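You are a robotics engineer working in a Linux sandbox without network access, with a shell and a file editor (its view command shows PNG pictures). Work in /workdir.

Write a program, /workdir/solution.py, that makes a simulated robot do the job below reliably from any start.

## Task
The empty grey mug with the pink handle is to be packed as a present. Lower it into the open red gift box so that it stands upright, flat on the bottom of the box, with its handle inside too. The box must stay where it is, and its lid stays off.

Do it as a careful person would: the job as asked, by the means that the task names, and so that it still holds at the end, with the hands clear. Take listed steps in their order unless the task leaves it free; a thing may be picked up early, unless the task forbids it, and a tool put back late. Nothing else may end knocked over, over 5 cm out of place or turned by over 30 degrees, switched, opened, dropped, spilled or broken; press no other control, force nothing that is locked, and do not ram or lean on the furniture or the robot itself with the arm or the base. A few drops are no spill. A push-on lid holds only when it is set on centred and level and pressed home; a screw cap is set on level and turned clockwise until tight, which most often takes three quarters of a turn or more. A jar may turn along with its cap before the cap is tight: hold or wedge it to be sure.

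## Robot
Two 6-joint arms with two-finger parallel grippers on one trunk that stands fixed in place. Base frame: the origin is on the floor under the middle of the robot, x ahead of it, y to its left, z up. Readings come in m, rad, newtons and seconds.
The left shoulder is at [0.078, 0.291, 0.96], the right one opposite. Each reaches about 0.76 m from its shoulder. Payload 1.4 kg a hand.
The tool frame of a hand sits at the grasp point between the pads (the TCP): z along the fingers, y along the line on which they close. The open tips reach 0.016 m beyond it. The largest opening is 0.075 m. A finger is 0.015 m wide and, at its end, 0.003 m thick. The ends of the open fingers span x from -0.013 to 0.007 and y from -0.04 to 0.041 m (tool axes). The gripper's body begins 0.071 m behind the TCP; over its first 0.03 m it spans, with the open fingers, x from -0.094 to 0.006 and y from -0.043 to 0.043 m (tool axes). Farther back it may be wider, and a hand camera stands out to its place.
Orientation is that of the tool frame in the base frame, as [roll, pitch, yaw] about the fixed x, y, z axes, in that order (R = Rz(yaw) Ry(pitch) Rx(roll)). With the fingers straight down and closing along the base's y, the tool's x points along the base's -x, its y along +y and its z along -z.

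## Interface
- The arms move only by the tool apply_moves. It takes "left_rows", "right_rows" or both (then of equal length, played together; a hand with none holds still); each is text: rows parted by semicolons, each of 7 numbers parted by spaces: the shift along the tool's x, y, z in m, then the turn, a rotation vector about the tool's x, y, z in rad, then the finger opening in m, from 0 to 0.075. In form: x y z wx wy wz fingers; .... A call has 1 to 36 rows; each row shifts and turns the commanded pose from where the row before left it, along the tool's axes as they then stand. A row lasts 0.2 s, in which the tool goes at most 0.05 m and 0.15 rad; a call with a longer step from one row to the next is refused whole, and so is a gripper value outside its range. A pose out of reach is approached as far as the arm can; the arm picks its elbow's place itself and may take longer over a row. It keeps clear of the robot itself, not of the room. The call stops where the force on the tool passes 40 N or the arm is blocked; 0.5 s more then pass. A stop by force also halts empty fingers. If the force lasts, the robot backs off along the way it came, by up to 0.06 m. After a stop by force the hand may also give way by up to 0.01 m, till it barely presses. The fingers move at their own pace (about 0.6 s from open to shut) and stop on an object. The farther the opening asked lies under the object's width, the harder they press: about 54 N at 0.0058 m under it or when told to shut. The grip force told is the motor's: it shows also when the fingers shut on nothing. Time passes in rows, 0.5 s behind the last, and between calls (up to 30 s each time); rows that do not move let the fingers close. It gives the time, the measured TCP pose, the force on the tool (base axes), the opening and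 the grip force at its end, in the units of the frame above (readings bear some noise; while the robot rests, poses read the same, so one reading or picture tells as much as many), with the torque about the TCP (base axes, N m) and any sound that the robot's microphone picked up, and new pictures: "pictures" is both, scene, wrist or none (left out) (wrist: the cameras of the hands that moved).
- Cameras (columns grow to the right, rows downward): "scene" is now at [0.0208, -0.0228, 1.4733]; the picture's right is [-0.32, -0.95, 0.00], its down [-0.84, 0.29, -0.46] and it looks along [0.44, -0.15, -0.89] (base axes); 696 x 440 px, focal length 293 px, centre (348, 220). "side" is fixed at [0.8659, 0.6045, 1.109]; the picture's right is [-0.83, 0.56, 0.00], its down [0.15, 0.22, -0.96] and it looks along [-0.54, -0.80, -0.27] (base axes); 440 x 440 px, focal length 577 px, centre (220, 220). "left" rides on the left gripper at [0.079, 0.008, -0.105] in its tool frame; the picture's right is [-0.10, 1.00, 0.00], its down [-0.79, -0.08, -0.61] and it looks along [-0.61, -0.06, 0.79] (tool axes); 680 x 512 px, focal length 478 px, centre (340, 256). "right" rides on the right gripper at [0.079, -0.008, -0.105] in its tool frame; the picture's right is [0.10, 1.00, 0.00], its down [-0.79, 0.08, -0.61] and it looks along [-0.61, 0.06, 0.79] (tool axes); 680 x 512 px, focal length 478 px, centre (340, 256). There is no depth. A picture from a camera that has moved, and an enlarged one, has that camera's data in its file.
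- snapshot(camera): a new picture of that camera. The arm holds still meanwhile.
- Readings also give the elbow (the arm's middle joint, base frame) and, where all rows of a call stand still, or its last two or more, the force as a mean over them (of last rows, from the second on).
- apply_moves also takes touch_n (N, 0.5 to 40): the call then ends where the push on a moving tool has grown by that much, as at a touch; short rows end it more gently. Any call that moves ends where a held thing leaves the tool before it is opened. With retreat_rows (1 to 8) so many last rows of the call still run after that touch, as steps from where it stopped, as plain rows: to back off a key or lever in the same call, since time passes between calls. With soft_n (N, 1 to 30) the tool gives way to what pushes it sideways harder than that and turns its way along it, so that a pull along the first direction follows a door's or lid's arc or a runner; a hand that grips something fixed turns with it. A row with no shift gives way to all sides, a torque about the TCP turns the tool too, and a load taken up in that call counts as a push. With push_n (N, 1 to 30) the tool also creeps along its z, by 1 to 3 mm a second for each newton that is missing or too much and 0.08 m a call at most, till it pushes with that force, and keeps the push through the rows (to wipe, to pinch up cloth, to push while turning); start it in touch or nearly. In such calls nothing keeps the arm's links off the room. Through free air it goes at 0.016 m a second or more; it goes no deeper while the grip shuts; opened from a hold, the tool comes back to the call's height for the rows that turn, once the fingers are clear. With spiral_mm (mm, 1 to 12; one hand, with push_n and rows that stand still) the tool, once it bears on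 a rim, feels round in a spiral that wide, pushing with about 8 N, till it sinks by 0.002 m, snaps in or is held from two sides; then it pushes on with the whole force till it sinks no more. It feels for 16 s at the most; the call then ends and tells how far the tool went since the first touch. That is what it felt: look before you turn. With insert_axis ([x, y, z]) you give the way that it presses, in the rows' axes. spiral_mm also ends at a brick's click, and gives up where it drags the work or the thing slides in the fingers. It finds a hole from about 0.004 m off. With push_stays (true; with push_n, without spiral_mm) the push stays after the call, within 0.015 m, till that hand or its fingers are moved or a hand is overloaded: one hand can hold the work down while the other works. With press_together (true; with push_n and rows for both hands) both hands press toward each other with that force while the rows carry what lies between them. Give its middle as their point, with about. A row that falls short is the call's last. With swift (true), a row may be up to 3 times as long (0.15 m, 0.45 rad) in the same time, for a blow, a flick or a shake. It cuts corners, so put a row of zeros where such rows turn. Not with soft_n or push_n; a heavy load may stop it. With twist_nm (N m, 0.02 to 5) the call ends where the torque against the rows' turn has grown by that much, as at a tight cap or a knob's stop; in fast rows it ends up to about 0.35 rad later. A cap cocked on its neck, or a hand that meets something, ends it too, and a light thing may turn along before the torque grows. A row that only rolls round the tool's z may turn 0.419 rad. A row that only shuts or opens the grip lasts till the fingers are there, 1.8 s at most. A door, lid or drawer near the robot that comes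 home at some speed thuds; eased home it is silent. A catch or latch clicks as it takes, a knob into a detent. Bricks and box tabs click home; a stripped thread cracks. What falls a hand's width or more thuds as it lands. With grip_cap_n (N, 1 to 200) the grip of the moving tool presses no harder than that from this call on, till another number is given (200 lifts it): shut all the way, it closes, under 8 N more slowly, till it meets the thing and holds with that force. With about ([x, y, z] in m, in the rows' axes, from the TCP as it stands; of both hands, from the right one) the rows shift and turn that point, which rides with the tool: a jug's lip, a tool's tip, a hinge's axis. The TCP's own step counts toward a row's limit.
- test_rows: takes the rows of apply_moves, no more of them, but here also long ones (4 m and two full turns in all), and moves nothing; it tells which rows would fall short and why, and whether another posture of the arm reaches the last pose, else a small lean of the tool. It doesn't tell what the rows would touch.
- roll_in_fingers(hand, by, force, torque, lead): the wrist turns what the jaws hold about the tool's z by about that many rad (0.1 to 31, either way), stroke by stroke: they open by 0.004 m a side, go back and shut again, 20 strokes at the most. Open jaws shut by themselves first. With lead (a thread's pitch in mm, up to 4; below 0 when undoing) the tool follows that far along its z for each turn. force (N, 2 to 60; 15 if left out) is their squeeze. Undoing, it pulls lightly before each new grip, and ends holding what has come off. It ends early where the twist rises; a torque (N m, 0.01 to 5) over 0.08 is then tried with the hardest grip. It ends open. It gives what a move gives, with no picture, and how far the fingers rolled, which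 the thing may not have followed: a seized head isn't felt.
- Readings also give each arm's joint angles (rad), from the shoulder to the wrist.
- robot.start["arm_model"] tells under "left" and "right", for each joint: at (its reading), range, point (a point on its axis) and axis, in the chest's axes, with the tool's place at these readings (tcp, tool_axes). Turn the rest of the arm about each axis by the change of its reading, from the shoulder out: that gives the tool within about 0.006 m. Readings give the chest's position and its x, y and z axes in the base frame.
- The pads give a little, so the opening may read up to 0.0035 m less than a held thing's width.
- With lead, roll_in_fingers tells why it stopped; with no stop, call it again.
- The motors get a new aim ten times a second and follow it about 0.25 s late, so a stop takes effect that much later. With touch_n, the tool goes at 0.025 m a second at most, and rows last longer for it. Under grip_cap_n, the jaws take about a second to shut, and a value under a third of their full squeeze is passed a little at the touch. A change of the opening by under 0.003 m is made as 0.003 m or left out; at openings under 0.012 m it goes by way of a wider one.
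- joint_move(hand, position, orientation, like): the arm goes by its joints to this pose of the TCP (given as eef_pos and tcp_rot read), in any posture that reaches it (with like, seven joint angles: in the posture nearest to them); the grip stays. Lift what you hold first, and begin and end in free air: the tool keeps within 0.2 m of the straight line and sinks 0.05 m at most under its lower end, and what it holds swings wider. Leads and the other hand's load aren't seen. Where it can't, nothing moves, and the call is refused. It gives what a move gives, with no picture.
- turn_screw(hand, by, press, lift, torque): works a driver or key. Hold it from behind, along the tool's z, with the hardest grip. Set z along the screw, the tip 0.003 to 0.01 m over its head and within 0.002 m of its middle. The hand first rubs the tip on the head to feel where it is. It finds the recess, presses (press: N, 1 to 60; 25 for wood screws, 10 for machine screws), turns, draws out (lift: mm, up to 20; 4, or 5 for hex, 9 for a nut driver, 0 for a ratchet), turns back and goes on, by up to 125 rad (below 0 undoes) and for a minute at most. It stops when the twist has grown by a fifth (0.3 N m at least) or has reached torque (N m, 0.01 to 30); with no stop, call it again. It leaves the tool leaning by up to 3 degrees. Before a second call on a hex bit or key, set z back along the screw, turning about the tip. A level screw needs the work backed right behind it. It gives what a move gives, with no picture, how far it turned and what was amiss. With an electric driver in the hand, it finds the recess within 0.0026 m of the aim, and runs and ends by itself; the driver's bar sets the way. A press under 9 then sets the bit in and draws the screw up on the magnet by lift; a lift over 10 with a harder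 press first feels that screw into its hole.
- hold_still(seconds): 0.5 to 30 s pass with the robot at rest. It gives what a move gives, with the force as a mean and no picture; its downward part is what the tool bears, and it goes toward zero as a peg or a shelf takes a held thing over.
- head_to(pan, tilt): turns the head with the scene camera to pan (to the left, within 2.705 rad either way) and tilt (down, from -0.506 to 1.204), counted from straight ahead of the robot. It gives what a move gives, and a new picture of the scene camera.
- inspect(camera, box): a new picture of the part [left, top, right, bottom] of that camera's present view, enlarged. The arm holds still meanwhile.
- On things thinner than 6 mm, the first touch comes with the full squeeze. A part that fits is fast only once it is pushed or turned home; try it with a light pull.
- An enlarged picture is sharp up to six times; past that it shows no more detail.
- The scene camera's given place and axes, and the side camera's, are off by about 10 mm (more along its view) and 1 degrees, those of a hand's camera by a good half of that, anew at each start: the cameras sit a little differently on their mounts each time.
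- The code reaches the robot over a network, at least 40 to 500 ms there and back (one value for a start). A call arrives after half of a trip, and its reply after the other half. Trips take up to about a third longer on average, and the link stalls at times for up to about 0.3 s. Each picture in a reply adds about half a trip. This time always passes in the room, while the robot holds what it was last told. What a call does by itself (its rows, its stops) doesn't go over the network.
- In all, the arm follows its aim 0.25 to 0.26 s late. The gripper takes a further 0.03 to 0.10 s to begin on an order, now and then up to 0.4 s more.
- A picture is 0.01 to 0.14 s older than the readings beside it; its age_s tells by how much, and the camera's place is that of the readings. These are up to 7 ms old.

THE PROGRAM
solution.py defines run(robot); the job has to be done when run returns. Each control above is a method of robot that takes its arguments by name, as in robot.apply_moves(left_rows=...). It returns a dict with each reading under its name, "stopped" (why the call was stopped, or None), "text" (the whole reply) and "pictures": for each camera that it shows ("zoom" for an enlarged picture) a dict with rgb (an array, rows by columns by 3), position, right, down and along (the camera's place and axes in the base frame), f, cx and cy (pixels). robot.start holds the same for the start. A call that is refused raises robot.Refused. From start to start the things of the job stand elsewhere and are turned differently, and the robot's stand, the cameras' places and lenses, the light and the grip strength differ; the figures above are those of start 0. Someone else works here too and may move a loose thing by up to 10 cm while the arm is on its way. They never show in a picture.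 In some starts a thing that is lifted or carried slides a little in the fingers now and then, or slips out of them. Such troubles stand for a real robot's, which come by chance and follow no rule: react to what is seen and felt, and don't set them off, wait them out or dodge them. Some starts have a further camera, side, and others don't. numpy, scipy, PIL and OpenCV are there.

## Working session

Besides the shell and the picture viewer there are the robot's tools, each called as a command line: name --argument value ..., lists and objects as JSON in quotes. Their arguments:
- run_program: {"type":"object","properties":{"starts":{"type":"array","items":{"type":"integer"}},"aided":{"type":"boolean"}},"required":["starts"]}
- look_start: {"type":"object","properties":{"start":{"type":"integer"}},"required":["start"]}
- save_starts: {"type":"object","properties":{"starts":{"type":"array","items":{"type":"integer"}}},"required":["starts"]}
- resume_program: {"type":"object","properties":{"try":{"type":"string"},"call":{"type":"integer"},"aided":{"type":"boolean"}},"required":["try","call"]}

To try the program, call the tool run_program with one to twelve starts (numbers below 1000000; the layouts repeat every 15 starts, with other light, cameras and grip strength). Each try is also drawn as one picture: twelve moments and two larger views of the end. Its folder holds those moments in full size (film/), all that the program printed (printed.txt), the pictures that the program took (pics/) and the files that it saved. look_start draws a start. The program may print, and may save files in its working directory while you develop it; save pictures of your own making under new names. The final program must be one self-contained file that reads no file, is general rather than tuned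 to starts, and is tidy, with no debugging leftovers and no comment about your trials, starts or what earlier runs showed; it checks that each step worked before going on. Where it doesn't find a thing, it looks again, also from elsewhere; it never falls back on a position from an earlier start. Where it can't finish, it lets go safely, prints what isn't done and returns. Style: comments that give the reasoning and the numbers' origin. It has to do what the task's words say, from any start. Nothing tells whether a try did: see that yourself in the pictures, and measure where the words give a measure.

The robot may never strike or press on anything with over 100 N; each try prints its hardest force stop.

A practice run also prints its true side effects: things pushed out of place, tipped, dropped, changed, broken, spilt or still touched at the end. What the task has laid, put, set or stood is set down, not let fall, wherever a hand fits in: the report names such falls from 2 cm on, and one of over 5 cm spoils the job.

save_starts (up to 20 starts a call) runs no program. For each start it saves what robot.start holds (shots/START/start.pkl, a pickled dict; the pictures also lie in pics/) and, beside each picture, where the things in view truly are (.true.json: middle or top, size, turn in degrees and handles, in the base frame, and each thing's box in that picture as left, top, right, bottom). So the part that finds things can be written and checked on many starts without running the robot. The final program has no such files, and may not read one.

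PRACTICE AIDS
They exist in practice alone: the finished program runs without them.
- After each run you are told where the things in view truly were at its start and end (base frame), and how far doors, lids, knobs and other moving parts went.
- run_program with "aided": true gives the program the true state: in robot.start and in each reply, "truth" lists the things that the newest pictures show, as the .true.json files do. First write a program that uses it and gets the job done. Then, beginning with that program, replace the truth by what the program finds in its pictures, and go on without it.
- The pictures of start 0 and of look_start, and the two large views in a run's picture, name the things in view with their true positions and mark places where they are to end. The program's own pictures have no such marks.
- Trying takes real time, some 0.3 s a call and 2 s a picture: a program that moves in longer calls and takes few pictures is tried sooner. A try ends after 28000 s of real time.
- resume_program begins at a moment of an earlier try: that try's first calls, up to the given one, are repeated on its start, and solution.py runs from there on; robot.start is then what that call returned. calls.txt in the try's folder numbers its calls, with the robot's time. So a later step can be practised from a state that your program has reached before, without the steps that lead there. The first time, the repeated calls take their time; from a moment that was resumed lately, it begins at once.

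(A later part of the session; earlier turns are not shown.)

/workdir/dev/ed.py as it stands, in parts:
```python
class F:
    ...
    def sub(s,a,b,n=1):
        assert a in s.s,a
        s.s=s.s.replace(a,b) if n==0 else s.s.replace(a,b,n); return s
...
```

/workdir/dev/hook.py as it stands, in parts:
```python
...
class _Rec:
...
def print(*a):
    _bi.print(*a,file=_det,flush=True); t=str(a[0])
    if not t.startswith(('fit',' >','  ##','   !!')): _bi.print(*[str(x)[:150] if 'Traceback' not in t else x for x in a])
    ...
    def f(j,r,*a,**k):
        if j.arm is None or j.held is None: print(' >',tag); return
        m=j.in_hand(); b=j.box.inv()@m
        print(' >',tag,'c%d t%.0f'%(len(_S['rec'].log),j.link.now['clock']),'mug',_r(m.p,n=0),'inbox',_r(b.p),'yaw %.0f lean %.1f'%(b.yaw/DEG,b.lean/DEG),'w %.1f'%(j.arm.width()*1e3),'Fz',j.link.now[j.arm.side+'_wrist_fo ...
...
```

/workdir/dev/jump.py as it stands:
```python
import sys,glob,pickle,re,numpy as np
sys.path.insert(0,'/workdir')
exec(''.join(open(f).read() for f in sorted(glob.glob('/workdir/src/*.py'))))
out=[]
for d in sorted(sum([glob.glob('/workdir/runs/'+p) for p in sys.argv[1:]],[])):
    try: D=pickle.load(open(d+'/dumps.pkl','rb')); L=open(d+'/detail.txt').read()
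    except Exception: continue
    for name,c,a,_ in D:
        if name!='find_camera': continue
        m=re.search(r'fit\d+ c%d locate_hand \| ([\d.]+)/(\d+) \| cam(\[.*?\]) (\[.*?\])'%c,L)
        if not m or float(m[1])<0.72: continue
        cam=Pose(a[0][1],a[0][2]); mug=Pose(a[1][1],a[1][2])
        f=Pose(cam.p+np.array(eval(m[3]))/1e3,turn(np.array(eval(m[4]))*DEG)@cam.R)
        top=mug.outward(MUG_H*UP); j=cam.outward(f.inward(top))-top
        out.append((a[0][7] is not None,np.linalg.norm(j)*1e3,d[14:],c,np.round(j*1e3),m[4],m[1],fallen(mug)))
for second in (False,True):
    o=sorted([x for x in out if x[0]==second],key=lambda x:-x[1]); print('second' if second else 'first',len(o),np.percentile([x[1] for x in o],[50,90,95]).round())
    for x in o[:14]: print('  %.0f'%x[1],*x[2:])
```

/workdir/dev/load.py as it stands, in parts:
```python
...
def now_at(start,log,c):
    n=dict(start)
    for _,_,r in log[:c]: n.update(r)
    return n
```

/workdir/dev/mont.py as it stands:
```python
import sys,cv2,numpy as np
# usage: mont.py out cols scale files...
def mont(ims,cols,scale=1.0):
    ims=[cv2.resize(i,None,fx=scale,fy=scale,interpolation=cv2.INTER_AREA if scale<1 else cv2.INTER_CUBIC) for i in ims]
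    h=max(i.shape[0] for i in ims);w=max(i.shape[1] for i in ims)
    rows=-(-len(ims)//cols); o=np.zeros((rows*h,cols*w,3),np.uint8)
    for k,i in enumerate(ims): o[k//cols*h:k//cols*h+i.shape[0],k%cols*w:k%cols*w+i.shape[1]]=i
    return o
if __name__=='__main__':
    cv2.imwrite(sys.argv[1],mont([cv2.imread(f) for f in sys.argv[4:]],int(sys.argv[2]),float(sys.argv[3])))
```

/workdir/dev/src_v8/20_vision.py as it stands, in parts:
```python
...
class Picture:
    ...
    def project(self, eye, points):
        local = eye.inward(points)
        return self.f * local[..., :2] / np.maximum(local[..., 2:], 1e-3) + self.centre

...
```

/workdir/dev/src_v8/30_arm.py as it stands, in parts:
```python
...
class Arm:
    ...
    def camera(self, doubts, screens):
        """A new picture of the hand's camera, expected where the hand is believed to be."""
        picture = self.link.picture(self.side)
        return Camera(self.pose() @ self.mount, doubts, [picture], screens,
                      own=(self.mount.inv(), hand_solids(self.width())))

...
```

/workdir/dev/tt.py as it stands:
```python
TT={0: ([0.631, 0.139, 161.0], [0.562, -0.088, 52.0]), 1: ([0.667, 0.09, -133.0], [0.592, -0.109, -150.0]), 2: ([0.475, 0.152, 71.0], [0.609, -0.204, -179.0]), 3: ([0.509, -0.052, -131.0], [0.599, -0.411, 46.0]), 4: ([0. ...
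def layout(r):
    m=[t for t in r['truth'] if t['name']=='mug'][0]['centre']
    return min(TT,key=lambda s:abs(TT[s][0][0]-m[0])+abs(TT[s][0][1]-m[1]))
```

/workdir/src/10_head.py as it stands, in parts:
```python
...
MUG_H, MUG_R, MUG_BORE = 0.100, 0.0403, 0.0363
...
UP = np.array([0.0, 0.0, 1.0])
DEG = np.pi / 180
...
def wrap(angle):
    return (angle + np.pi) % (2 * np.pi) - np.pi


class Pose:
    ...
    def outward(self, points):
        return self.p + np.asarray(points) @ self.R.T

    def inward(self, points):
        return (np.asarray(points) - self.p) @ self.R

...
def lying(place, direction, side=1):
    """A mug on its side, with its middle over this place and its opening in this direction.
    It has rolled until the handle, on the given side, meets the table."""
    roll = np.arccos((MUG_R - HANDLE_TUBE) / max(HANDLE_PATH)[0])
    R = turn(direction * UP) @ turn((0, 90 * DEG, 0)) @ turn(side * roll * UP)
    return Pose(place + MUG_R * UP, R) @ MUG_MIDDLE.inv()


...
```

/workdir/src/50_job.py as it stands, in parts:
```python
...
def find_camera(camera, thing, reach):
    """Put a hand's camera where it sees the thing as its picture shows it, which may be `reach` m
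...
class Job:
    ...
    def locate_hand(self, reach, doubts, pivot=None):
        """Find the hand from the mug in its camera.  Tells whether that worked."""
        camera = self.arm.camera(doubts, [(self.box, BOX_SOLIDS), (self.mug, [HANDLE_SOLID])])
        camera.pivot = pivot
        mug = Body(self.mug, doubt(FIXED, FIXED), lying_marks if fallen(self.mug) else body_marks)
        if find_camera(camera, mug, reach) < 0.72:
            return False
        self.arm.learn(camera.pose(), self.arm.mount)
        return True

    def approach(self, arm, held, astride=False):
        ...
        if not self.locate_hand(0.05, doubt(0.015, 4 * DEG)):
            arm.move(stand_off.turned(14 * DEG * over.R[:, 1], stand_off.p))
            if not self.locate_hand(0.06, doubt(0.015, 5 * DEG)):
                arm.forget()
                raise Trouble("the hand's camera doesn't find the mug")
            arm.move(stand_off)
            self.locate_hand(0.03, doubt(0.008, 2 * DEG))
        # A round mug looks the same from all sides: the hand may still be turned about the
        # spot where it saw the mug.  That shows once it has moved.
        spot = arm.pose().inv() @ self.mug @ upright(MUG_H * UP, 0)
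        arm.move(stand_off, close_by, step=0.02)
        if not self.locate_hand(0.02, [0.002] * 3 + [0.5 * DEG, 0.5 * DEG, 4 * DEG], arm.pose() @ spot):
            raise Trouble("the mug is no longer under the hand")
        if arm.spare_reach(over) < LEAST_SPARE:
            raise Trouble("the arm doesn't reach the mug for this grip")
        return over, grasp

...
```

```bash
cd /workdir && python3 dev/jump.py '03[3-9]*'; cat dev/x_lay.py
```

```text
first 43 [13. 27. 32.]
  35 039_start126 49 [-20.  -8.  27.] [3.5, 1.1, 0.3] 0.87 True
  32 034_start211 52 [ 27.  -2. -18.] [3.9, -3.4, -0.1] 0.88 False
  32 039_start120 124 [ 27. -16.   4.] [6.7, -0.8, -1.1] 0.88 True
  30 039_start120 11 [28. -8.  8.] [1.4, 1.6, -0.6] 0.98 False
  28 039_start126 11 [  6. -13.  24.] [-0.8, 6.0, 2.0] 0.95 False
  24 039_start126 88 [-1.  9. 22.] [-3.2, 4.1, -0.8] 0.96 False
  23 034_start211 117 [-19.  14.  -1.] [-3.2, -3.4, -2.1] 1.00 False
  21 037_start59 12 [  5. -16.  14.] [3.4, 0.5, 1.3] 0.83 True
  20 038_start59 15 [  6. -13.  14.] [2.1, 2.2, 0.8] 0.85 True
  18 038_start59 167 [ -5.  -4. -17.] [1.3, -2.6, 0.2] 0.98 False
  18 039_start124 11 [16. -5.  8.] [1.5, 1.0, -0.5] 1.00 False
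  17 039_start127 156 [16. -6.  2.] [-0.8, 1.9, 1.8] 0.99 False
  16 039_start121 49 [ -4. -15.   4.] [3.8, -0.8, 0.9] 0.91 True
  16 038_start59 62 [ 8. 12. -7.] [-1.7, 2.2, -0.7] 0.86 True
second 43 [3. 6. 7.]
  8 039_start121 81 [ 1. -7. -3.] [-2.8, -1.5, -0.1] 0.89 True
  7 039_start124 13 [4. 6. 0.] [-0.1, 0.1, 4.2] 0.92 False
  7 033_start87 55 [4. 6. 0.] [0.0, -0.0, 4.0] 0.91 False
  7 038_start59 17 [-4. -5.  2.] [0.4, 0.6, 0.1] 0.92 True
  6 039_start121 51 [ 1.  2. -5.] [4.7, 2.3, -0.4] 0.90 True
  6 039_start123 106 [ 3. -5.  0.] [-0.1, -0.0, -3.9] 0.98 False
  5 037_start59 14 [-4. -3.  2.] [-2.2, 5.0, -0.2] 0.83 True
  5 039_start125 13 [ 3.  4. -0.] [0.1, -0.1, 3.1] 0.97 False
  5 039_start120 126 [-3. -3. -3.] [-0.8, -0.5, -0.3] 0.88 True
  5 038_start59 64 [-3. -4.  2.] [-0.6, 5.4, 0.1] 0.94 True
  4 038_start59 91 [ 1. -3.  3.] [0.7, -0.2, -0.1] 0.94 True
  3 035_start210 11 [ 2.  3. -0.] [-0.1, 0.0, 1.6] 0.92 False
  3 038_start59 130 [ 0.  1. -3.] [-0.3, 0.8, -0.3] 0.97 True
  3 039_start120 84 [-3. -1. -2.] [-0.2, -0.4, -0.2] 0.91 True

_real=_run
def _x(robot):
    """Practice only: lay the mug on its side, in a direction of chance, then run the program."""
    rng=np.random.default_rng(int(abs(sum(robot.start['left_eef_pos'])+sum(robot.start['pictures']['scene']['position']))*1e5))
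    job=Job(robot)
    for _ in range(4):
        try:
            job.withdraw(); job.survey()
            if fallen(job.mug): break
            mug,box=job.mug,job.box; table=TableMap(job.head(job.zoom(place_of(mug),TableMap.SPAN)),mug,box)
            takes=grasps(job.arms,mug,box,0.05)[:60]; pick=None
            for d in rng.permutation(24)*15*DEG:
                edge=mug.p+MUG_R*heading(d); ax=heading(d+np.pi/2)
                if gap_to_box(lying(edge+0.05*heading(d),d).outward(WHOLE_MUG),box)<0.0 or table.room_at(edge+0.05*heading(d))<0.05: continue
                way=[mug.turned(a*DEG*ax,edge).shifted(0.012*UP-a/58*0.04*heading(d)) for a in (15,30,45,58)]
                for c,arm,held in takes:
                    if max(crowding_cost(arm,p@held.inv(),[],box,table) for p in way+[way[-1].shifted(0.05*way[-1].R[:,2])])<20: pick=arm,held; break
                if pick: break
            arm,held=pick; job.pinch(*job.approach(arm,held)); job.lift(); job.rise(TABLE_Z+0.012)
            arm.move(*[p@job.held.inv() for p in way],step=0.018); arm.grip(0.03); job.holding=False
            arm.move(arm.pose().shifted(0.05*way[-1].R[:,2]),arm.pose().shifted(0.05*way[-1].R[:,2]+0.1*UP),arm.poised(mug.p),step=0.02)
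            print('laid towards %.0f'%(wrap(d)/DEG))
        except Trouble as t: print('harness:',t)
    if fallen(job.mug) and rng.random()<0.6:
        try:
            mug,box=job.mug,job.box; table=TableMap(job.head(job.zoom(place_of(mug),TableMap.SPAN)),mug,box); here=place_of(mug); opts=[]
            for arm,end,tilt,a in itertools.product(job.arms,(0,np.pi),TILTS,np.arange(-100,101,20)*DEG):
                R=tool_axes(opening_of(mug)+end,tilt); held=Pose(here+(MUG_R+0.009)*UP-R@FINGER_TIP,R).inv()@mug; laid=mug.turned(a*UP,here)
                if a and max([crowding_cost(arm,p,[],box,table) for p in astride_poses(mug,held)]+[crowding_cost(arm,q@held.inv(),[q.outward(WHOLE_MUG)],box,table) for q in [between(mug,laid,s).shifted(LOW_HEIGHT*UP) for s in (.5,1)]])<15: opts.append((laid.R[0,2],arm,held,laid))
            if opts:
                job.turn_round(*max(opts,key=lambda o:o[0])[1:]); print('harness turned it')
        except Trouble as t: print('harness:',t)
    job.withdraw(); print('HARNESS ENDS at call',len(_S['rec'].log)); robot.start={**robot.start,**job.link.now}
    _real(robot)
_run=_x
```

```bash
cd /workdir && python3 - <<'E'
import sys; sys.path.insert(0,'dev')
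from ed import F
with F('src/50_job.py') as f:
    f.sub('''        """Find the hand from the mug in its camera.  Tells whether that worked."""
''','''        """Find the hand from the mug in its camera.  Tells whether that worked: a mug that is
        more than `reach` m from where the camera should see it has been moved."""
''')
    f.sub('''        if find_camera(camera, mug, reach) < 0.72:
            return False
''','''        share, top = find_camera(camera, mug, reach), mug.outward(MUG_H * UP)
        if share < 0.72 or np.linalg.norm(camera.inward(top) - camera.expected.inward(top)) > reach:
            return False
''')
    f.sub('''That shows once it has moved.
''','''That shows once it has moved, as up to 13 mm.
''')
    f.sub("self.locate_hand(0.02, [0.002]","self.locate_hand(0.017, [0.002]")
E
cat dev/so.py; python3 dev/so.py '0[0-4]*' 2>&1 | tail -50 | cut -c1-220; grep -h 'lying at' runs/03[3-8]*/detail.txt | cut -c1-150
```

```text
exec(open('dev/load.py').read())
def mugT(r):
    for t in r.get('truth') or []:
        if t['name']=='mug' and 'centre' in t: return t
tot=0
for d in sorted(glob.glob('runs/'+sys.argv[1])):
    try: start,log=pickle.load(open(d+'/log.pkl','rb'))
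    except Exception: continue
    g=None; n_g=0
    for c,(n,k,r) in enumerate(log):
        if n!='apply_moves': continue
        h='left' if 'left_rows' in k else 'right'
        rows=np.array([[float(v) for v in x.split()] for x in k[h+'_rows'].split(';')])
        if rows[0,6]==0 and g is None: g=dict(h=h,t=r['clock'],p=np.array(r[h+'_eef_pos']),path=0,last=np.array(r[h+'_eef_pos']),w=[r[h+'_grip_width']],m=mugT(r)); n_g+=1; tot+=1; continue
        if g and h==g['h']:
            p=np.array(r[h+'_eef_pos']); g['path']+=np.linalg.norm(p-g['last']); g['last']=p
            if r['stopped'] and 'left the tool' in r['stopped']:
                m=mugT(r); m2=[mugT(x[2]) for x in log[c+1:c+6] if mugT(x[2])]; m2=m2[-1] if m2 else None; mb=mugT(log[c-1][2])
                print('%-12s c%-3d grip#%d t+%.1f path %3.0f up %3.0f across %3.0f row %s/%d step %.0f w %s before tilt %s foot %s -> after %s'%(d[5:],c+1,n_g,r['clock']-g['t'],g['path']*1e3,(p-g['p'])[2]*1e3,np.linalg.norm((p-g['p'])[:2])*1e3,r['stopped'].split()[3],len(rows),np.linalg.norm(rows[0,:3])*1e3,np.round(np.array(g['w'])*1e3,1)[-3:],mb and mb['tilt'],mb and round(mb['foot_top_z'][0]*1e3-750),m2 and (np.round((np.array(m2['centre'])-g['m']['centre'])*1e3).astype(int).tolist(),m2['tilt']) if g['m'] else None)); g=None
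            elif rows[0,6]>0: g=None
            else: g['w'].append(r[h+'_grip_width'])
print(tot,'grips')
007_start2   c18  grip#1 t+4.7 path 114 up 110 across   7 row 6/8 step 15 w [7.7 7.7] before tilt 2 foot 0 -> after None
008_start1   c38  grip#1 t+3.8 path 112 up 111 across   5 row 6/8 step 15 w [9.2 8.9] before tilt 5 foot 2 -> after ([22, 20, -5], 0)
008_start5   c19  grip#1 t+4.1 path 101 up  99 across   7 row 5/8 step 14 w [10.7  7.8] before tilt 5 foot -1 -> after ([-12, 13, -1], 0)
009_start1   c55  grip#1 t+5.6 path  71 up  53 across  38 row 6/11 step 8 w [8.4 8.4 8.4] before tilt 1 foot 17 -> after ([-12, 16, -1], 0)
009_start6   c24  grip#1 t+8.5 path 184 up  53 across 155 row 16/16 step 10 w [6.5 6.5 6.5] before tilt 2 foot 20 -> after ([-87, -87, 0], 0)
010_start1   c322 grip#6 t+5.0 path 152 up 152 across   2 row 8/8 step 14 w [9.2 8.9] before tilt 2 foot 6 -> after ([20, -70, -1], 0)
010_start1   c363 grip#7 t+3.9 path 114 up 113 across   5 row 6/8 step 14 w [13.2  7.8] before tilt 7 foot -5 -> after ([1, 53, 0], 0)
010_start1   c382 grip#8 t+4.1 path 116 up 115 across   3 row 6/8 step 15 w [9.5 8.6] before tilt 2 foot 0 -> after ([15, -39, 0], 0)
010_start11  c19  grip#1 t+4.8 path 114 up 112 across   4 row 6/8 step 14 w [8.4 8.2] before tilt 1 foot 5 -> after ([-27, -20, 0], 0)
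010_start5   c154 grip#3 t+4.3 path 122 up 121 across   5 row 6/8 step 14 w [10.7  8.4] before tilt 4 foot 0 -> after ([-25, 36, 0], 0)
011_start25  c24  grip#1 t+5.8 path  81 up  58 across  45 row 8/11 step 7 w [8.1 8.1 8.1] before tilt 1 foot 19 -> after ([-24, 25, -1], 0)
012_start35  c20  grip#1 t+3.9 path  81 up  79 across   8 row 4/9 step 14 w [8.2 7.7] before tilt 0 foot 1 -> after ([-7, 0, -1], 0)
012_start37  c20  grip#1 t+6.8 path 237 up 160 across 102 row 6/18 step 17 w [7.8 7.8 7.8] before tilt 2 foot 131 -> after ([7157, -6849, -60764], 66)
014_start53  c21  grip#1 t+3.6 path  94 up  90 across   4 row 5/9 step 14 w [7. 7.] before tilt 1 foot 0 -> after ([38, 5, 0], 0)
014_start59  c74  grip#3 t+4.6 path 167 up 166 across   5 row 9/9 step 14 w [8.8 7.4] before tilt 2 foot 1 -> after ([17, 43, -24], 89)
014_start60  c27  grip#1 t+5.4 path 129 up 128 across   4 row 7/9 step 14 w [7. 7.] before tilt 1 foot 2 -> after ([-22, 71, 0], 0)
019_start69  c24  grip#1 t+4.2 path  68 up  49 across  35 row 2/2 step 17 w [7.8 7.8 7.8] before tilt 1 foot 23 -> after ([14, 7, 0], 0)
019_start69  c45  grip#2 t+9.9 path 349 up 146 across 149 row 11/12 step 17 w [7.5 7.5 7.5] before tilt 1 foot 123 -> after ([5, -209, -9], 89)
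019_start70  c55  grip#2 t+6.7 path 125 up  81 across  79 row 5/5 step 16 w [8.4 8.2 8.2] before tilt 2 foot 22 -> after ([34, 28, 0], 0)
026_start210 c72  grip#3 t+4.6 path  91 up  59 across  52 row 3/3 step 16 w [8.4 8.3 8.3] before tilt 2 foot 21 -> after ([50, 101, -24], 89)
030_start87  c23  grip#1 t+6.7 path 143 up 115 across  33 row 4/7 step 15 w [8. 8. 8.] before tilt 2 foot 23 -> after ([-49, 72, -12], 89)
032_start92  c33  grip#1 t+25.4 path 521 up 153 across 373 row 1/1 step 5 w [3.3 3.1 3.1] before tilt 7 foot 107 -> after ([143, -328, 4], 0)
032_start97  c31  grip#1 t+5.2 path  78 up  54 across  39 row 3/3 step 15 w [7.5 7.3 7.3] before tilt 1 foot 27 -> after ([9, -9, 0], 0)
034_start211 c107 grip#3 t+3.2 path  92 up  90 across   6 row 5/9 step 14 w [7.7 7.7] before tilt 2 foot 0 -> after ([-12, -13, 0], 0)
035_start210 c20  grip#1 t+4.6 path  97 up  69 across  56 row 3/3 step 15 w [8.3 7.9 7.6] before tilt 4 foot 17 -> after ([70, 22, 0], 0)
038_start59  c178 grip#5 t+6.7 path 216 up 161 across  57 row 8/8 step 13 w [7.4 7.4 7.4] before tilt 1 foot 24 -> after ([-10, -28, 0], 0)
253 grips
lying at [544.0, 73.0, 750.0] opening 120 handle 30 cost 12.6 right tilt 64 y_up 16 to [589.0, 28.0, 750.0] 0s
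lying at [521.0, -15.0, 750.0] opening -130 handle -40 cost 3.9 left tilt 52 y_up 8 to [581.0, -15.0, 750.0] 0s
lying at [649.0, -73.0, 750.0] opening -61 handle 29 cost 1000.0 0s
lying at [649.0, -73.0, 750.0] opening -61 handle 29 cost 1000.0 0s
lying at [649.0, -74.0, 750.0] opening -61 handle 29 cost 1000.0 0s
lying at [649.0, -73.0, 750.0] opening -61 handle 29 cost 1000.0 0s
lying at [544.0, -43.0, 750.0] opening -81 handle 9 cost 1000.0 0s
lying at [544.0, -43.0, 750.0] opening -61 handle 29 cost 1000.0 0s
lying at [544.0, -43.0, 750.0] opening -41 handle 49 cost 1000.0 0s
lying at [544.0, -43.0, 750.0] opening -21 handle 69 cost 1000.0 0s
lying at [544.0, -43.0, 750.0] opening -1 handle 89 cost 1000.0 0s
lying at [544.0, -43.0, 750.0] opening 19 handle 109 cost 1000.0 0s
lying at [544.0, 2.0, 750.0] opening -81 handle 9 cost 1000.0 0s
lying at [544.0, 2.0, 750.0] opening -61 handle 29 cost 1000.0 0s
lying at [544.0, 2.0, 750.0] opening -41 handle 49 cost 1000.0 0s
lying at [544.0, 2.0, 750.0] opening -21 handle 69 cost 1000.0 0s
lying at [544.0, 2.0, 750.0] opening -1 handle 89 cost 1000.0 0s
lying at [544.0, 2.0, 750.0] opening 19 handle 109 cost 1000.0 0s
lying at [589.0, -58.0, 750.0] opening -81 handle 9 cost 1000.0 0s
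lying at [589.0, -58.0, 750.0] opening -61 handle 29 cost 1000.0 0s
lying at [589.0, -58.0, 750.0] opening -41 handle 49 cost 1000.0 0s
lying at [589.0, -58.0, 750.0] opening -21 handle 69 cost 1000.0 0s
lying at [589.0, -58.0, 750.0] opening -1 handle 89 cost 1000.0 0s
lying at [589.0, -58.0, 750.0] opening 19 handle 109 cost 1000.0 0s
lying at [544.0, -88.0, 750.0] opening -81 handle 9 cost 1000.0 0s
lying at [544.0, -88.0, 750.0] opening -41 handle 49 cost 1000.0 0s
lying at [544.0, -88.0, 750.0] opening -21 handle 69 cost 1000.0 0s
lying at [544.0, -88.0, 750.0] opening -1 handle 89 cost 1000.0 0s
lying at [544.0, -88.0, 750.0] opening 19 handle 109 cost 1000.0 0s
lying at [589.0, -13.0, 750.0] opening -81 handle 9 cost 1000.0 0s
lying at [589.0, -13.0, 750.0] opening -61 handle 29 cost 1000.0 0s
lying at [589.0, -13.0, 750.0] opening -41 handle 49 cost 1000.0 0s
lying at [589.0, -13.0, 750.0] opening -21 handle 69 cost 1000.0 0s
lying at [589.0, -13.0, 750.0] opening -1 handle 89 cost 1000.0 0s
lying at [589.0, -13.0, 750.0] opening 19 handle 109 cost 1000.0 0s
lying at [649.0, -73.0, 750.0] opening -61 handle 29 cost 1000.0 0s
lying at [649.0, -73.0, 750.0] opening -41 handle 49 cost 1000.0 0s
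lying at [649.0, -73.0, 750.0] opening -21 handle 69 cost 1000.0 0s
lying at [649.0, -73.0, 750.0] opening -1 handle 89 cost 1000.0 0s
lying at [545.0, -1.0, 750.0] opening -81 handle 9 cost 1000.0 0s
lying at [605.0, -61.0, 750.0] opening -81 handle 9 cost 1000.0 0s
lying at [605.0, -61.0, 750.0] opening -61 handle 29 cost 1000.0 0s
lying at [590.0, -1.0, 750.0] opening -81 handle 9 cost 1000.0 0s
lying at [590.0, -1.0, 750.0] opening -61 handle 29 cost 1000.0 0s
lying at [590.0, 44.0, 750.0] opening -81 handle 9 cost 1000.0 0s
lying at [590.0, 44.0, 750.0] opening -61 handle 29 cost 18.4 right tilt 68 y_up 32 to [605.0, -61.0, 750.0] 0s
lying at [590.0, 44.0, 750.0] opening -41 handle 49 cost 1000.0 0s
lying at [590.0, 44.0, 750.0] opening -21 handle 69 cost 1000.0 0s
lying at [545.0, 104.0, 750.0] opening -61 handle 29 cost 11.7 right tilt 64 y_up 40 to [590.0, -1.0, 750.0] 0s
lying at [545.0, 104.0, 750.0] opening -41 handle 49 cost 1000.0 0s
lying at [545.0, 104.0, 750.0] opening -21 handle 69 cost 1000.0 0s
lying at [545.0, 104.0, 750.0] opening -1 handle 89 cost 1000.0 0s
lying at [545.0, 104.0, 750.0] opening 19 handle 109 cost 1000.0 0s
lying at [635.0, -31.0, 750.0] opening -61 handle 29 cost 1000.0 0s
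lying at [635.0, -31.0, 750.0] opening -41 handle 49 cost 1000.0 0s
lying at [635.0, -31.0, 750.0] opening -21 handle 69 cost 1000.0 0s
lying at [635.0, -31.0, 750.0] opening -1 handle 89 cost 1000.0 0s
lying at [545.0, -1.0, 750.0] opening -81 handle 9 cost 1000.0 0s
lying at [551.0, -6.0, 750.0] opening -81 handle 9 cost 1000.0 0s
lying at [596.0, -21.0, 750.0] opening -81 handle 9 cost 1000.0 0s
lying at [611.0, -66.0, 750.0] opening -81 handle 9 cost 1000.0 0s
lying at [611.0, -66.0, 750.0] opening -61 handle 29 cost 1000.0 0s
lying at [596.0, 24.0, 750.0] opening -101 handle -11 cost 1000.0 0s
lying at [596.0, 24.0, 750.0] opening -81 handle 9 cost 1000.0 0s
lying at [596.0, 24.0, 750.0] opening -61 handle 29 cost 21.6 right tilt 64 y_up 32 to [596.0, -21.0, 750.0] 0s
lying at [596.0, 24.0, 750.0] opening -41 handle 49 cost 1000.0 0s
lying at [551.0, 99.0, 750.0] opening -61 handle 29 cost 12.3 right tilt 60 y_up 32 to [596.0, -21.0, 750.0] 0s
lying at [551.0, 99.0, 750.0] opening -41 handle 49 cost 1000.0 0s
lying at [551.0, 99.0, 750.0] opening -21 handle 69 cost 1000.0 0s
lying at [551.0, 99.0, 750.0] opening -1 handle 89 cost 1000.0 0s
lying at [551.0, 99.0, 750.0] opening 19 handle 109 cost 1000.0 0s
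lying at [581.0, 69.0, 750.0] opening -81 handle 9 cost 19.3 right tilt 64 y_up 56 to [596.0, -21.0, 750.0] 0s
lying at [581.0, 69.0, 750.0] opening -61 handle 29 cost 13.8 right tilt 64 y_up 32 to [596.0, -21.0, 750.0] 0s
lying at [581.0, 69.0, 750.0] opening -41 handle 49 cost 1000.0 0s
lying at [581.0, 69.0, 750.0] opening -21 handle 69 cost 1000.0 0s
lying at [551.0, -6.0, 750.0] opening -81 handle 9 cost 1000.0 0s
lying at [584.0, 71.0, 750.0] opening -61 handle 29 cost 14.8 right tilt 68 y_up 32 to [554.0, -49.0, 750.0] 0s
```

```bash
cd /workdir && for s in 120 121; do echo == $s; sed -n '/HARNESS ENDS/,$p' runs/039_start$s/detail.txt | grep -v 'fit.*find_fallen_mug\|find_box\|find_mug\|mount' | cut -c1-230 | head -40; done; ls runs/039_start121/pics | head -60 | tr '\n' ' '
```

```text
== 120
HARNESS ENDS at call 95
fit228 c119 survey | 1.00/124 p[538.8, -72.7, 750.0] y52 l0.0 d[0.5, 2.2, -0.0] | 0.58/83 p[519.8, 196.7, 790.3] y-102 l90.0 d[-4.5, 2.0, 0.0] | cam[0.0, -0.0, -8.0] [0.2, -0.0, -0.0]
 > survey packed False ('mug', [0.595, 0.16, 0.776], -101.0, 89, 0.704)
lying at [569.0, 186.0, 750.0] opening -12 handle -102 cost 1000.0 0s
turning cost 59.0 left tilt 32 to [524.0, 111.0, 750.0] opening -92
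fit229 c124 locate_hand | 0.88/92 | cam[-28.0, 3.0, 1.0] [6.7, -0.8, -1.1]
fit230 c126 locate_hand | 0.88/92 | cam[2.0, 6.0, -0.0] [-0.8, -0.5, -0.3]
 > approach c126 t158 mug [419.0, 224.0, 815.0] inbox [160.6, 277.2, 64.8] yaw -156 lean 92.6 w 75.0 Fz 0.9 spare 157 TRUE mug [595.0, 160.0] y-101 tilt 89 foot -46 box [562.0, -88.0] y52 clear -211
 > straddle c136 t172 mug [520.0, 197.0, 790.0] inbox [200.6, 180.7, 40.3] yaw -154 lean 90.0 w 73.9 Fz 4.3 spare 74 off [-45.5, 9.7, -54.8] TRUE mug [595.0, 160.0] y-101 tilt 89 foot -46 box [562.0, -88.0] y52 clear -211
 > lift c137 t174 mug [511.0, 200.0, 796.0] inbox [197.7, 189.7, 46.2] yaw -155 lean 92.5 w 73.9 Fz -3.4 spare 70 TRUE mug [585.0, 163.0] y-103 tilt 87 foot -46 box [562.0, -88.0] y52 clear -207
 > carry c140 t182 mug [539.0, 165.0, 835.0] inbox [187.3, 146.5, 85.3] yaw 126 lean 90.9 w 73.9 Fz -2.1 spare -10 off [13.1, 3.8, 19.9] TRUE mug [535.0, 118.0] y180 tilt 89 foot -4 box [562.0, -88.0] y52 clear -137
 > let_go c154 t201 mug [528.0, 160.0, 844.0] inbox [177.1, 151.7, 94.5] yaw 126 lean 89.0 w 75.0 Fz 0.4 spare -10 TRUE mug [519.0, 114.0] y179 tilt 89 foot -46 box [562.0, -88.0] y52 clear -127
fit246 c166 survey | 1.00/157 p[536.9, -80.3, 749.9] y52 l0.0 d[0.7, 2.8, -0.1] | 0.92/136 p[505.2, 70.1, 790.4] y179 l90.0 d[0.8, 2.6, 0.1] | cam[-0.0, -0.0, -9.0] [0.2, -0.1, -0.0]
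 > survey packed False ('mug', [0.519, 0.114, 0.776], 179.0, 89, 0.704)
lying at [506.0, 120.0, 750.0] opening 89 handle 179 cost 1000.0 0s
turning cost 1000.0
Starting over: the mug lies where neither arm can stand it up.
fit262 c175 survey | 1.00/157 p[536.8, -80.4, 750.0] y52 l0.0 d[0.7, 2.7, -0.0] | 0.92/133 p[505.2, 70.1, 790.4] y179 l90.0 d[1.0, 2.5, 0.1] | cam[-0.0, -0.0, -9.0] [0.2, -0.1, -0.0]
 > survey packed False ('mug', [0.519, 0.114, 0.776], 179.0, 89, 0.704)
lying at [506.0, 120.0, 750.0] opening 89 handle 179 cost 1000.0 0s
turning cost 1000.0
Starting over: the mug lies where neither arm can stand it up.
fit278 c184 survey | 1.00/157 p[536.8, -80.3, 750.0] y52 l0.0 d[0.6, 2.7, -0.0] | 0.92/133 p[505.2, 70.1, 790.4] y179 l90.0 d[0.9, 2.6, 0.1] | cam[-0.0, -0.0, -9.0] [0.2, -0.0, -0.0]
 > survey packed False ('mug', [0.519, 0.114, 0.776], 179.0, 89, 0.704)
lying at [506.0, 120.0, 750.0] opening 89 handle 179 cost 1000.0 0s
turning cost 1000.0
Not done: the mug is not packed (the mug lies where neither arm can stand it up).
calls 185 cpu 33
== 121
HARNESS ENDS at call 34
fit038 c44 survey | 1.00/160 p[596.0, -96.4, 750.1] y31 l0.0 d[2.3, -0.8, 0.1] | 0.75/134 p[586.4, 85.5, 790.2] y-61 l90.0 d[-0.7, -2.6, -0.1] | cam[-0.0, 0.0, 3.0] [-0.1, -0.2, 0.0]
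 > survey packed False ('mug', [0.637, 0.089, 0.776], -65.0, 89, 0.704)
lying at [630.0, 110.0, 750.0] opening 29 handle -61 cost 1000.0 0s
turning cost 72.9 left tilt 48 to [600.0, 95.0, 750.0] opening -71
fit039 c49 locate_hand | 0.91/92 | cam[4.0, 2.0, -17.0] [3.8, -0.8, 0.9]
fit040 c51 locate_hand | 0.90/92 | cam[3.0, -10.0, 4.0] [4.7, 2.3, -0.4]
 > approach c51 t69 mug [501.0, 31.0, 851.0] inbox [-15.8, 157.8, 101.1] yaw -101 lean 106.6 w 74.2 Fz 1.9 spare 31 TRUE mug [637.0, 89.0] y-65 tilt 89 foot -46 box [592.0, -109.0] y-150 clear -146
  ## straddle trouble: the fingers don't hold the mug
Starting over: the fingers don't hold the mug.
fit056 c74 survey | 1.00/154 p[595.9, -96.4, 750.0] y31 l0.0 d[2.2, -0.8, 0.0] | 0.76/132 p[578.5, 96.1, 790.3] y-67 l90.0 d[0.2, -3.3, -0.0] | cam[-0.0, 0.0, 3.0] [-0.1, -0.2, 0.0]
 > survey packed False ('mug', [0.631, 0.094, 0.776], -71.0, 89, 0.704)
lying at [625.0, 115.0, 750.0] opening 23 handle -67 cost 1000.0 0s
turning cost 67.2 left tilt 52 to [595.0, 85.0, 750.0] opening -77
fit057 c79 locate_hand | 0.88/92 | cam[-4.0, -5.0, 2.0] [-1.0, 0.2, -0.0]
fit058 c81 locate_hand | 0.89/92 | cam[-4.0, 13.0, 1.0] [-2.8, -1.5, -0.1]
 > approach c81 t109 mug [481.0, 67.0, 842.0] inbox [-14.4, 199.1, 92.3] yaw -109 lean 111.3 w 74.6 Fz 0.7 spare 78 TRUE mug [631.0, 94.0] y-71 tilt 89 foot -46 box [592.0, -109.0] y-150 clear -154
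  ## straddle trouble: the fingers don't hold the mug
Starting over: the fingers don't hold the mug.
fit074 c103 survey | 1.00/151 p[595.8, -96.1, 750.1] y31 l0.0 d[2.1, -0.5, 0.1] | 0.75/130 p[569.4, 113.3, 790.2] y-75 l90.0 d[1.5, -3.2, -0.1] | cam[-0.0, 0.0, 3.0] [-0.0, -0.2, 0.0]
 > survey packed False ('mug', [0.623, 0.104, 0.776], -78.0, 89, 0.704)
lying at [618.0, 126.0, 750.0] opening 15 handle -75 cost 1000.0 0s
turning cost 72.9 left tilt 52 to [618.0, 126.0, 750.0] opening -65
fit075 c108 locate_hand | 0.91/92 | cam[-4.0, 4.0, -2.0] [-2.5, -0.3, 0.2]
fit076 c110 locate_hand | 0.88/92 | cam[1.0, 2.0, 0.0] [0.3, -0.2, -0.2]
 > approach c110 t147 mug [470.0, 91.0, 836.0] inbox [-11.7, 224.8, 86.0] yaw -117 lean 111.5 w 74.8 Fz 0.5 spare 79 TRUE mug [623.0, 104.0] y-78 tilt 89 foot -46 box [592.0, -109.0] y-150 clear -166
 > straddle c124 t164 mug [569.0, 113.0, 790.0] inbox [85.2, 193.1, 40.1] yaw -106 lean 90.0 w 74.0 Fz 6.6 spare 89 off [-39.2, -10.7, -52.7] TRUE mug [623.0, 106.0] y-79 tilt 89 foot -46 box [592.0, -109.0] y-150 clear -167
 > lift c125 t166 mug [568.0, 115.0, 795.0] inbox [85.1, 194.7, 44.7] yaw -106 lean 91.0 w 74.0 Fz -1.8 spare 86 TRUE mug [621.0, 108.0] y-80 tilt 88 foot -46 box [592.0, -109.0] y-150 clear -170
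   !! 127 apply_moves stopped in row 1 (left hand): the held thing left the tool; the commanded pose is now the measured one ['stopped in row 1 (left hand): the held thing left the tool; the commanded pose is now the measured one'
  ## carry trouble: the left arm was stopped (stopped in row 1 (left hand): the held thing left the tool; the commanded pose is now the measured one)
Starting over: the left arm was stopped (stopped in row 1 (left hand): the held thing left the tool; the commanded pose is now the measured one).
fit092 c138 survey | 1.00/145 p[595.4, -96.3, 750.1] y31 l0.0 d[1.8, -0.6, 0.1] | 0.67/119 p[547.9, 126.4, 790.2] y-75 l90.0 d[0.7, -2.4, -0.1] | cam[-0.0, 0.0, 4.0] [-0.1, -0.1, 0.0]
 > survey packed False ('mug', [0.601, 0.117, 0.776], -79.0, 89, 0.704)
lying at [596.0, 139.0, 750.0] opening 15 handle -75 cost 1000.0 0s
Starting over: the mug lies where neither arm can stand it up.
fit108 c147 survey | 1.00/145 p[595.7, -96.5, 750.1] y31 l0.0 d[2.1, -0.8, 0.1] | 0.68/119 p[548.1, 126.2, 790.2] y-75 l90.0 d[0.8, -2.6, -0.1] | cam[-0.0, 0.0, 3.0] [-0.1, -0.2, 0.0]
 > survey packed False ('mug', [0.601, 0.117, 0.776], -79.0, 89, 0.704)
lying at [597.0, 139.0, 750.0] opening 15 handle -75 cost 1000.0 0s
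Starting over: the mug lies where neither arm can stand it up.
fit124 c156 survey | 1.00/145 p[596.0, -96.8, 750.1] y31 l0.0 d[2.4, -1.2, 0.1] | 0.66/119 p[548.3, 125.8, 790.2] y-75 l90.0 d[1.0, -3.0, -0.1] | cam[-0.0, 0.0, 3.0] [-0.1, -0.2, 0.0]
000_left.json 000_left.png 000_right.json 000_right.png 000_scene.json 000_scene.png 000_side.json 000_side.png 002_left.json 002_left.png 005_right.json 005_right.png 006_scene.json 006_scene.png 007_zoom.json 007_zoom.png 008_zoom.json 008_zoom.png 009_zoom.json 009_zoom.png 012_zoom.json 012_zoom.png 013_left.json 013_left.png 015_left.json 015_left.png 034_scene.json 034_scene.png 035_zoom.json 035_zoom.png 036_zoom.json 036_zoom.png 037_zoom.json 037_zoom.png 038_zoom.json 038_zoom.png 039_zoom.json 039_zoom.png 040_zoom.json 040_zoom.png 041_zoom.json 041_zoom.png 042_left.json 042_left.png 043_right.json 043_right.png 044_scene.json 044_scene.png 045_zoom.json 045_zoom.png 046_zoom.json 046_zoom.png 047_zoom.json 047_zoom.png 048_zoom.json 048_zoom.png 049_zoom.json 049_zoom.png 050_zoom.json 050_zoom.png 
```

```bash
cd /workdir && cat dev/load.py; cat > dev/lyset.py <<'E'
# collects every survey with a lying mug: (run, call, wide picture, zoom picture nearest the mug, truth)
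exec(open('dev/load.py').read())
import json,os
from PIL import Image
items=[];seen=set()
for d in sorted(glob.glob('runs/0*')):
    try: start,log=pickle.load(open(d+'/log.pkl','rb'))
    except Exception: continue
    for c,(n,k,r) in enumerate(log):
        if n!='head_to': continue
        T={t['name']:t for t in r.get('truth') or [] if 'centre' in t}
        if 'mug' not in T or T['mug']['tilt']<45: continue
        key=(d.split('start')[1],tuple(np.round(np.array(T['mug']['centre'][:2])/0.02)),round(T['mug']['yaw']/15))
        if key in seen: continue
        seen.add(key); items.append((d,c,T['mug'])); print(d,c+1,T['mug']['centre'],T['mug']['yaw'],T['mug']['tilt'],k)
E
python3 dev/lyset.py
```

```text
import glob,sys,pickle,json
sys.path.insert(0,'/workdir/dev')
for _f in sorted(glob.glob('/workdir/src/*.py')): exec(compile(open(_f).read(),_f,'exec'))
from tt import TT
from mont import mont
np.set_printoptions(precision=4, suppress=True, linewidth=170)
def draw(cam,things,pic=None,crop=None):
    pic=pic or cam.pictures[0]; im=pic.rgb[...,::-1].copy(); al=[]
    for t in things:
        _,u,n,K=visible_marks(cam,pic,t,things)
        if not len(u): continue
        w=max(0.0009*pixels_per_metre(cam,pic,t),1.5); off,st=find_edges(pic,u,n,K,w); al.append(u)
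        for p,o,s in zip(u,off,st): cv2.circle(im,tuple(np.round(p*8).astype(int)),10,(0,255,0) if s>3 and abs(o)<=w else (255,0,255),-1,cv2.LINE_AA,3)
    if crop and al:
        u=np.vstack(al); a=np.maximum(u.min(0)-crop,0).astype(int); b=(u.max(0)+crop).astype(int); im=im[a[1]:b[1],a[0]:b[0]]
    return im
def tool(r,h): return Pose(r[h+'_eef_pos'],Rotation.from_euler('xyz',r[h+'_tcp_rot']).as_matrix())
def now_at(start,log,c):
    n=dict(start)
    for _,_,r in log[:c]: n.update(r)
    return n
runs/012_start37 24 [7.635, -6.69, -59.963] -133.0 66 {'pan': -0.1, 'tilt': 0.87}
runs/014_start59 78 [0.66, -0.077, 0.776] 26.0 89 {'pan': -0.1, 'tilt': 0.87}
runs/019_start69 49 [0.575, -0.184, 0.791] 140.0 89 {'pan': -0.1, 'tilt': 0.87}
runs/026_start210 76 [0.603, 0.199, 0.776] -164.0 89 {'pan': -0.1, 'tilt': 0.87}
runs/030_start87 27 [0.561, 0.098, 0.788] 31.0 89 {'pan': -0.1, 'tilt': 0.87}
runs/034_start211 3 [0.549, -0.019, 0.776] -40.0 89 {'pan': -0.1, 'tilt': 0.87}
runs/038_start59 50 [0.557, -0.009, 0.776] 7.0 89 {'pan': -0.1, 'tilt': 0.87}
runs/038_start59 77 [0.565, -0.015, 0.776] 7.0 89 {'pan': -0.1, 'tilt': 0.87}
runs/038_start59 116 [0.594, 0.07, 0.776] 27.0 89 {'pan': -0.1, 'tilt': 0.87}
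runs/039_start120 30 [0.595, 0.16, 0.776] -102.0 89 {'pan': -0.1, 'tilt': 0.87}
runs/039_start120 159 [0.519, 0.114, 0.776] 179.0 89 {'pan': -0.1, 'tilt': 0.87}
runs/039_start121 27 [0.637, 0.089, 0.776] -65.0 89 {'pan': -0.1, 'tilt': 0.87}
runs/039_start121 67 [0.631, 0.094, 0.776] -71.0 89 {'pan': -0.1, 'tilt': 0.87}
runs/039_start121 96 [0.623, 0.104, 0.776] -78.0 89 {'pan': -0.1, 'tilt': 0.87}
runs/039_start121 131 [0.601, 0.117, 0.776] -79.0 89 {'pan': -0.1, 'tilt': 0.87}
runs/039_start124 31 [0.726, -0.016, 0.788] -140.0 89 {'pan': -0.1, 'tilt': 0.87}
runs/039_start125 50 [0.587, 0.092, 0.788] 21.0 89 {'pan': -0.1, 'tilt': 0.87}
runs/039_start125 96 [0.592, 0.085, 0.787] 0.0 89 {'pan': -0.1, 'tilt': 0.87}
runs/039_start126 27 [0.623, 0.065, 0.776] -34.0 89 {'pan': -0.1, 'tilt': 0.87}
runs/039_start127 26 [0.476, 0.073, 0.788] 174.0 89 {'pan': -0.1, 'tilt': 0.87}
runs/039_start127 56 [0.47, 0.074, 0.788] 174.0 89 {'pan': -0.1, 'tilt': 0.87}
runs/039_start127 105 [0.441, 0.023, 0.788] 135.0 89 {'pan': -0.1, 'tilt': 0.87}
```

```bash
cd /workdir && cat > dev/lyset.py <<'E'
# collects every survey with a lying mug: wide picture, zoom nearest the mug, true opening direction
exec(open('dev/load.py').read())
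import os
from PIL import Image
def pic(f):
    d=json.load(open(f)); d['rgb']=np.array(Image.open(f[:-4]+'png').convert('RGB')); return d
items=[];seen=set()
for d in sorted(glob.glob('runs/0*')):
    try: start,log=pickle.load(open(d+'/log.pkl','rb'))
    except Exception: continue
    zooms=sorted(glob.glob(d+'/pics/*_zoom.json')); zi=0; zf={}
    for c,(n,k,r) in enumerate(log):
        if n=='inspect':
            if zi<len(zooms): zf[c]=zooms[zi]
            zi+=1
    if zi!=len(zooms): 
        off=len(zooms)-zi; ii=[c for c,x in enumerate(log) if x[0]=='inspect']; zf={c:zooms[j+off] for j,c in enumerate(ii) if 0<=j+off<len(zooms)}
    for c,(n,k,r) in enumerate(log):
        if n!='head_to': continue
        T={t['name']:t for t in r.get('truth') or [] if 'centre' in t}
        if 'mug' not in T or T['mug']['tilt']<80: continue
        m=T['mug']; key=(d.split('start')[1],tuple(np.round(np.array(m['centre'][:2])/0.02)),round(m['yaw']/15))
        if key in seen: continue
        wide=Picture(r['pictures']['scene']); best=None
        for cc in range(c+1,len(log)):
            if log[cc][0]!='inspect': break
            if cc not in zf: continue
            z=pic(zf[cc]); P=Picture(z); u=P.project(P.told,np.array(m['centre'])); e=np.linalg.norm(u-P.size/2)/P.size[0]
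            if e<0.2 and (best is None or e<best[0]) and P.f>1500: best=(e,z)
        if best is None: print('no zoom',d,c); continue
        seen.add(key); op=wrap((m['yaw']+(-90 if m['centre'][2]<0.78 else 90))*DEG)
        items.append(dict(run=d[5:],c=c,wide=r['pictures']['scene'],zoom=best[1],T=T,opening=op,now=now_at(start,log,c+1)))
        print(len(items)-1,d,c+1,m['centre'],'%.0f'%(op/DEG),best[1]['rgb'].shape)
pickle.dump(items,open('dev/lying.pkl','wb'))
ims=[]
for i,it in enumerate(items):
    P=Picture(it['zoom']); u=P.project(P.told,np.array(it['T']['mug']['centre'])).astype(int); h=int(0.085*P.f/0.9)
    im=np.pad(P.rgb[...,::-1],((h,h),(h,h),(0,0)))[u[1]:u[1]+2*h,u[0]:u[0]+2*h]; im=cv2.resize(im,(300,300)); im=(255*(im/255)**0.7).astype(np.uint8)
    cv2.putText(im,'%d: %.0f'%(i,it['opening']/DEG),(4,18),0,0.6,(0,255,255),2); ims.append(im)
ims+= [ims[0]*0]*(-len(ims)%5)
cv2.imwrite('dev/o.jpg',np.vstack([np.hstack(ims[i:i+5]) for i in range(0,len(ims),5)]))
E
python3 dev/lyset.py
```

```text
0 runs/014_start59 78 [0.66, -0.077, 0.776] -64 (440, 696, 3)
1 runs/019_start69 49 [0.575, -0.184, 0.791] -130 (440, 696, 3)
2 runs/026_start210 76 [0.603, 0.199, 0.776] 106 (440, 696, 3)
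3 runs/030_start87 27 [0.561, 0.098, 0.788] 121 (440, 696, 3)
4 runs/034_start211 3 [0.549, -0.019, 0.776] -130 (440, 696, 3)
5 runs/038_start59 50 [0.557, -0.009, 0.776] -83 (440, 696, 3)
6 runs/038_start59 77 [0.565, -0.015, 0.776] -83 (440, 696, 3)
7 runs/038_start59 116 [0.594, 0.07, 0.776] -63 (440, 696, 3)
8 runs/039_start120 30 [0.595, 0.16, 0.776] 168 (440, 696, 3)
9 runs/039_start120 159 [0.519, 0.114, 0.776] 89 (440, 696, 3)
10 runs/039_start121 27 [0.637, 0.089, 0.776] -155 (440, 696, 3)
11 runs/039_start121 67 [0.631, 0.094, 0.776] -161 (440, 696, 3)
12 runs/039_start121 96 [0.623, 0.104, 0.776] -168 (440, 696, 3)
13 runs/039_start121 131 [0.601, 0.117, 0.776] -169 (440, 696, 3)
14 runs/039_start124 31 [0.726, -0.016, 0.788] -50 (440, 696, 3)
15 runs/039_start125 50 [0.587, 0.092, 0.788] 111 (440, 696, 3)
16 runs/039_start125 96 [0.592, 0.085, 0.787] 90 (440, 696, 3)
17 runs/039_start126 27 [0.623, 0.065, 0.776] -124 (440, 696, 3)
18 runs/039_start127 26 [0.476, 0.073, 0.788] -96 (440, 696, 3)
19 runs/039_start127 56 [0.47, 0.074, 0.788] -96 (440, 696, 3)
20 runs/039_start127 105 [0.441, 0.023, 0.788] -135 (440, 696, 3)
```

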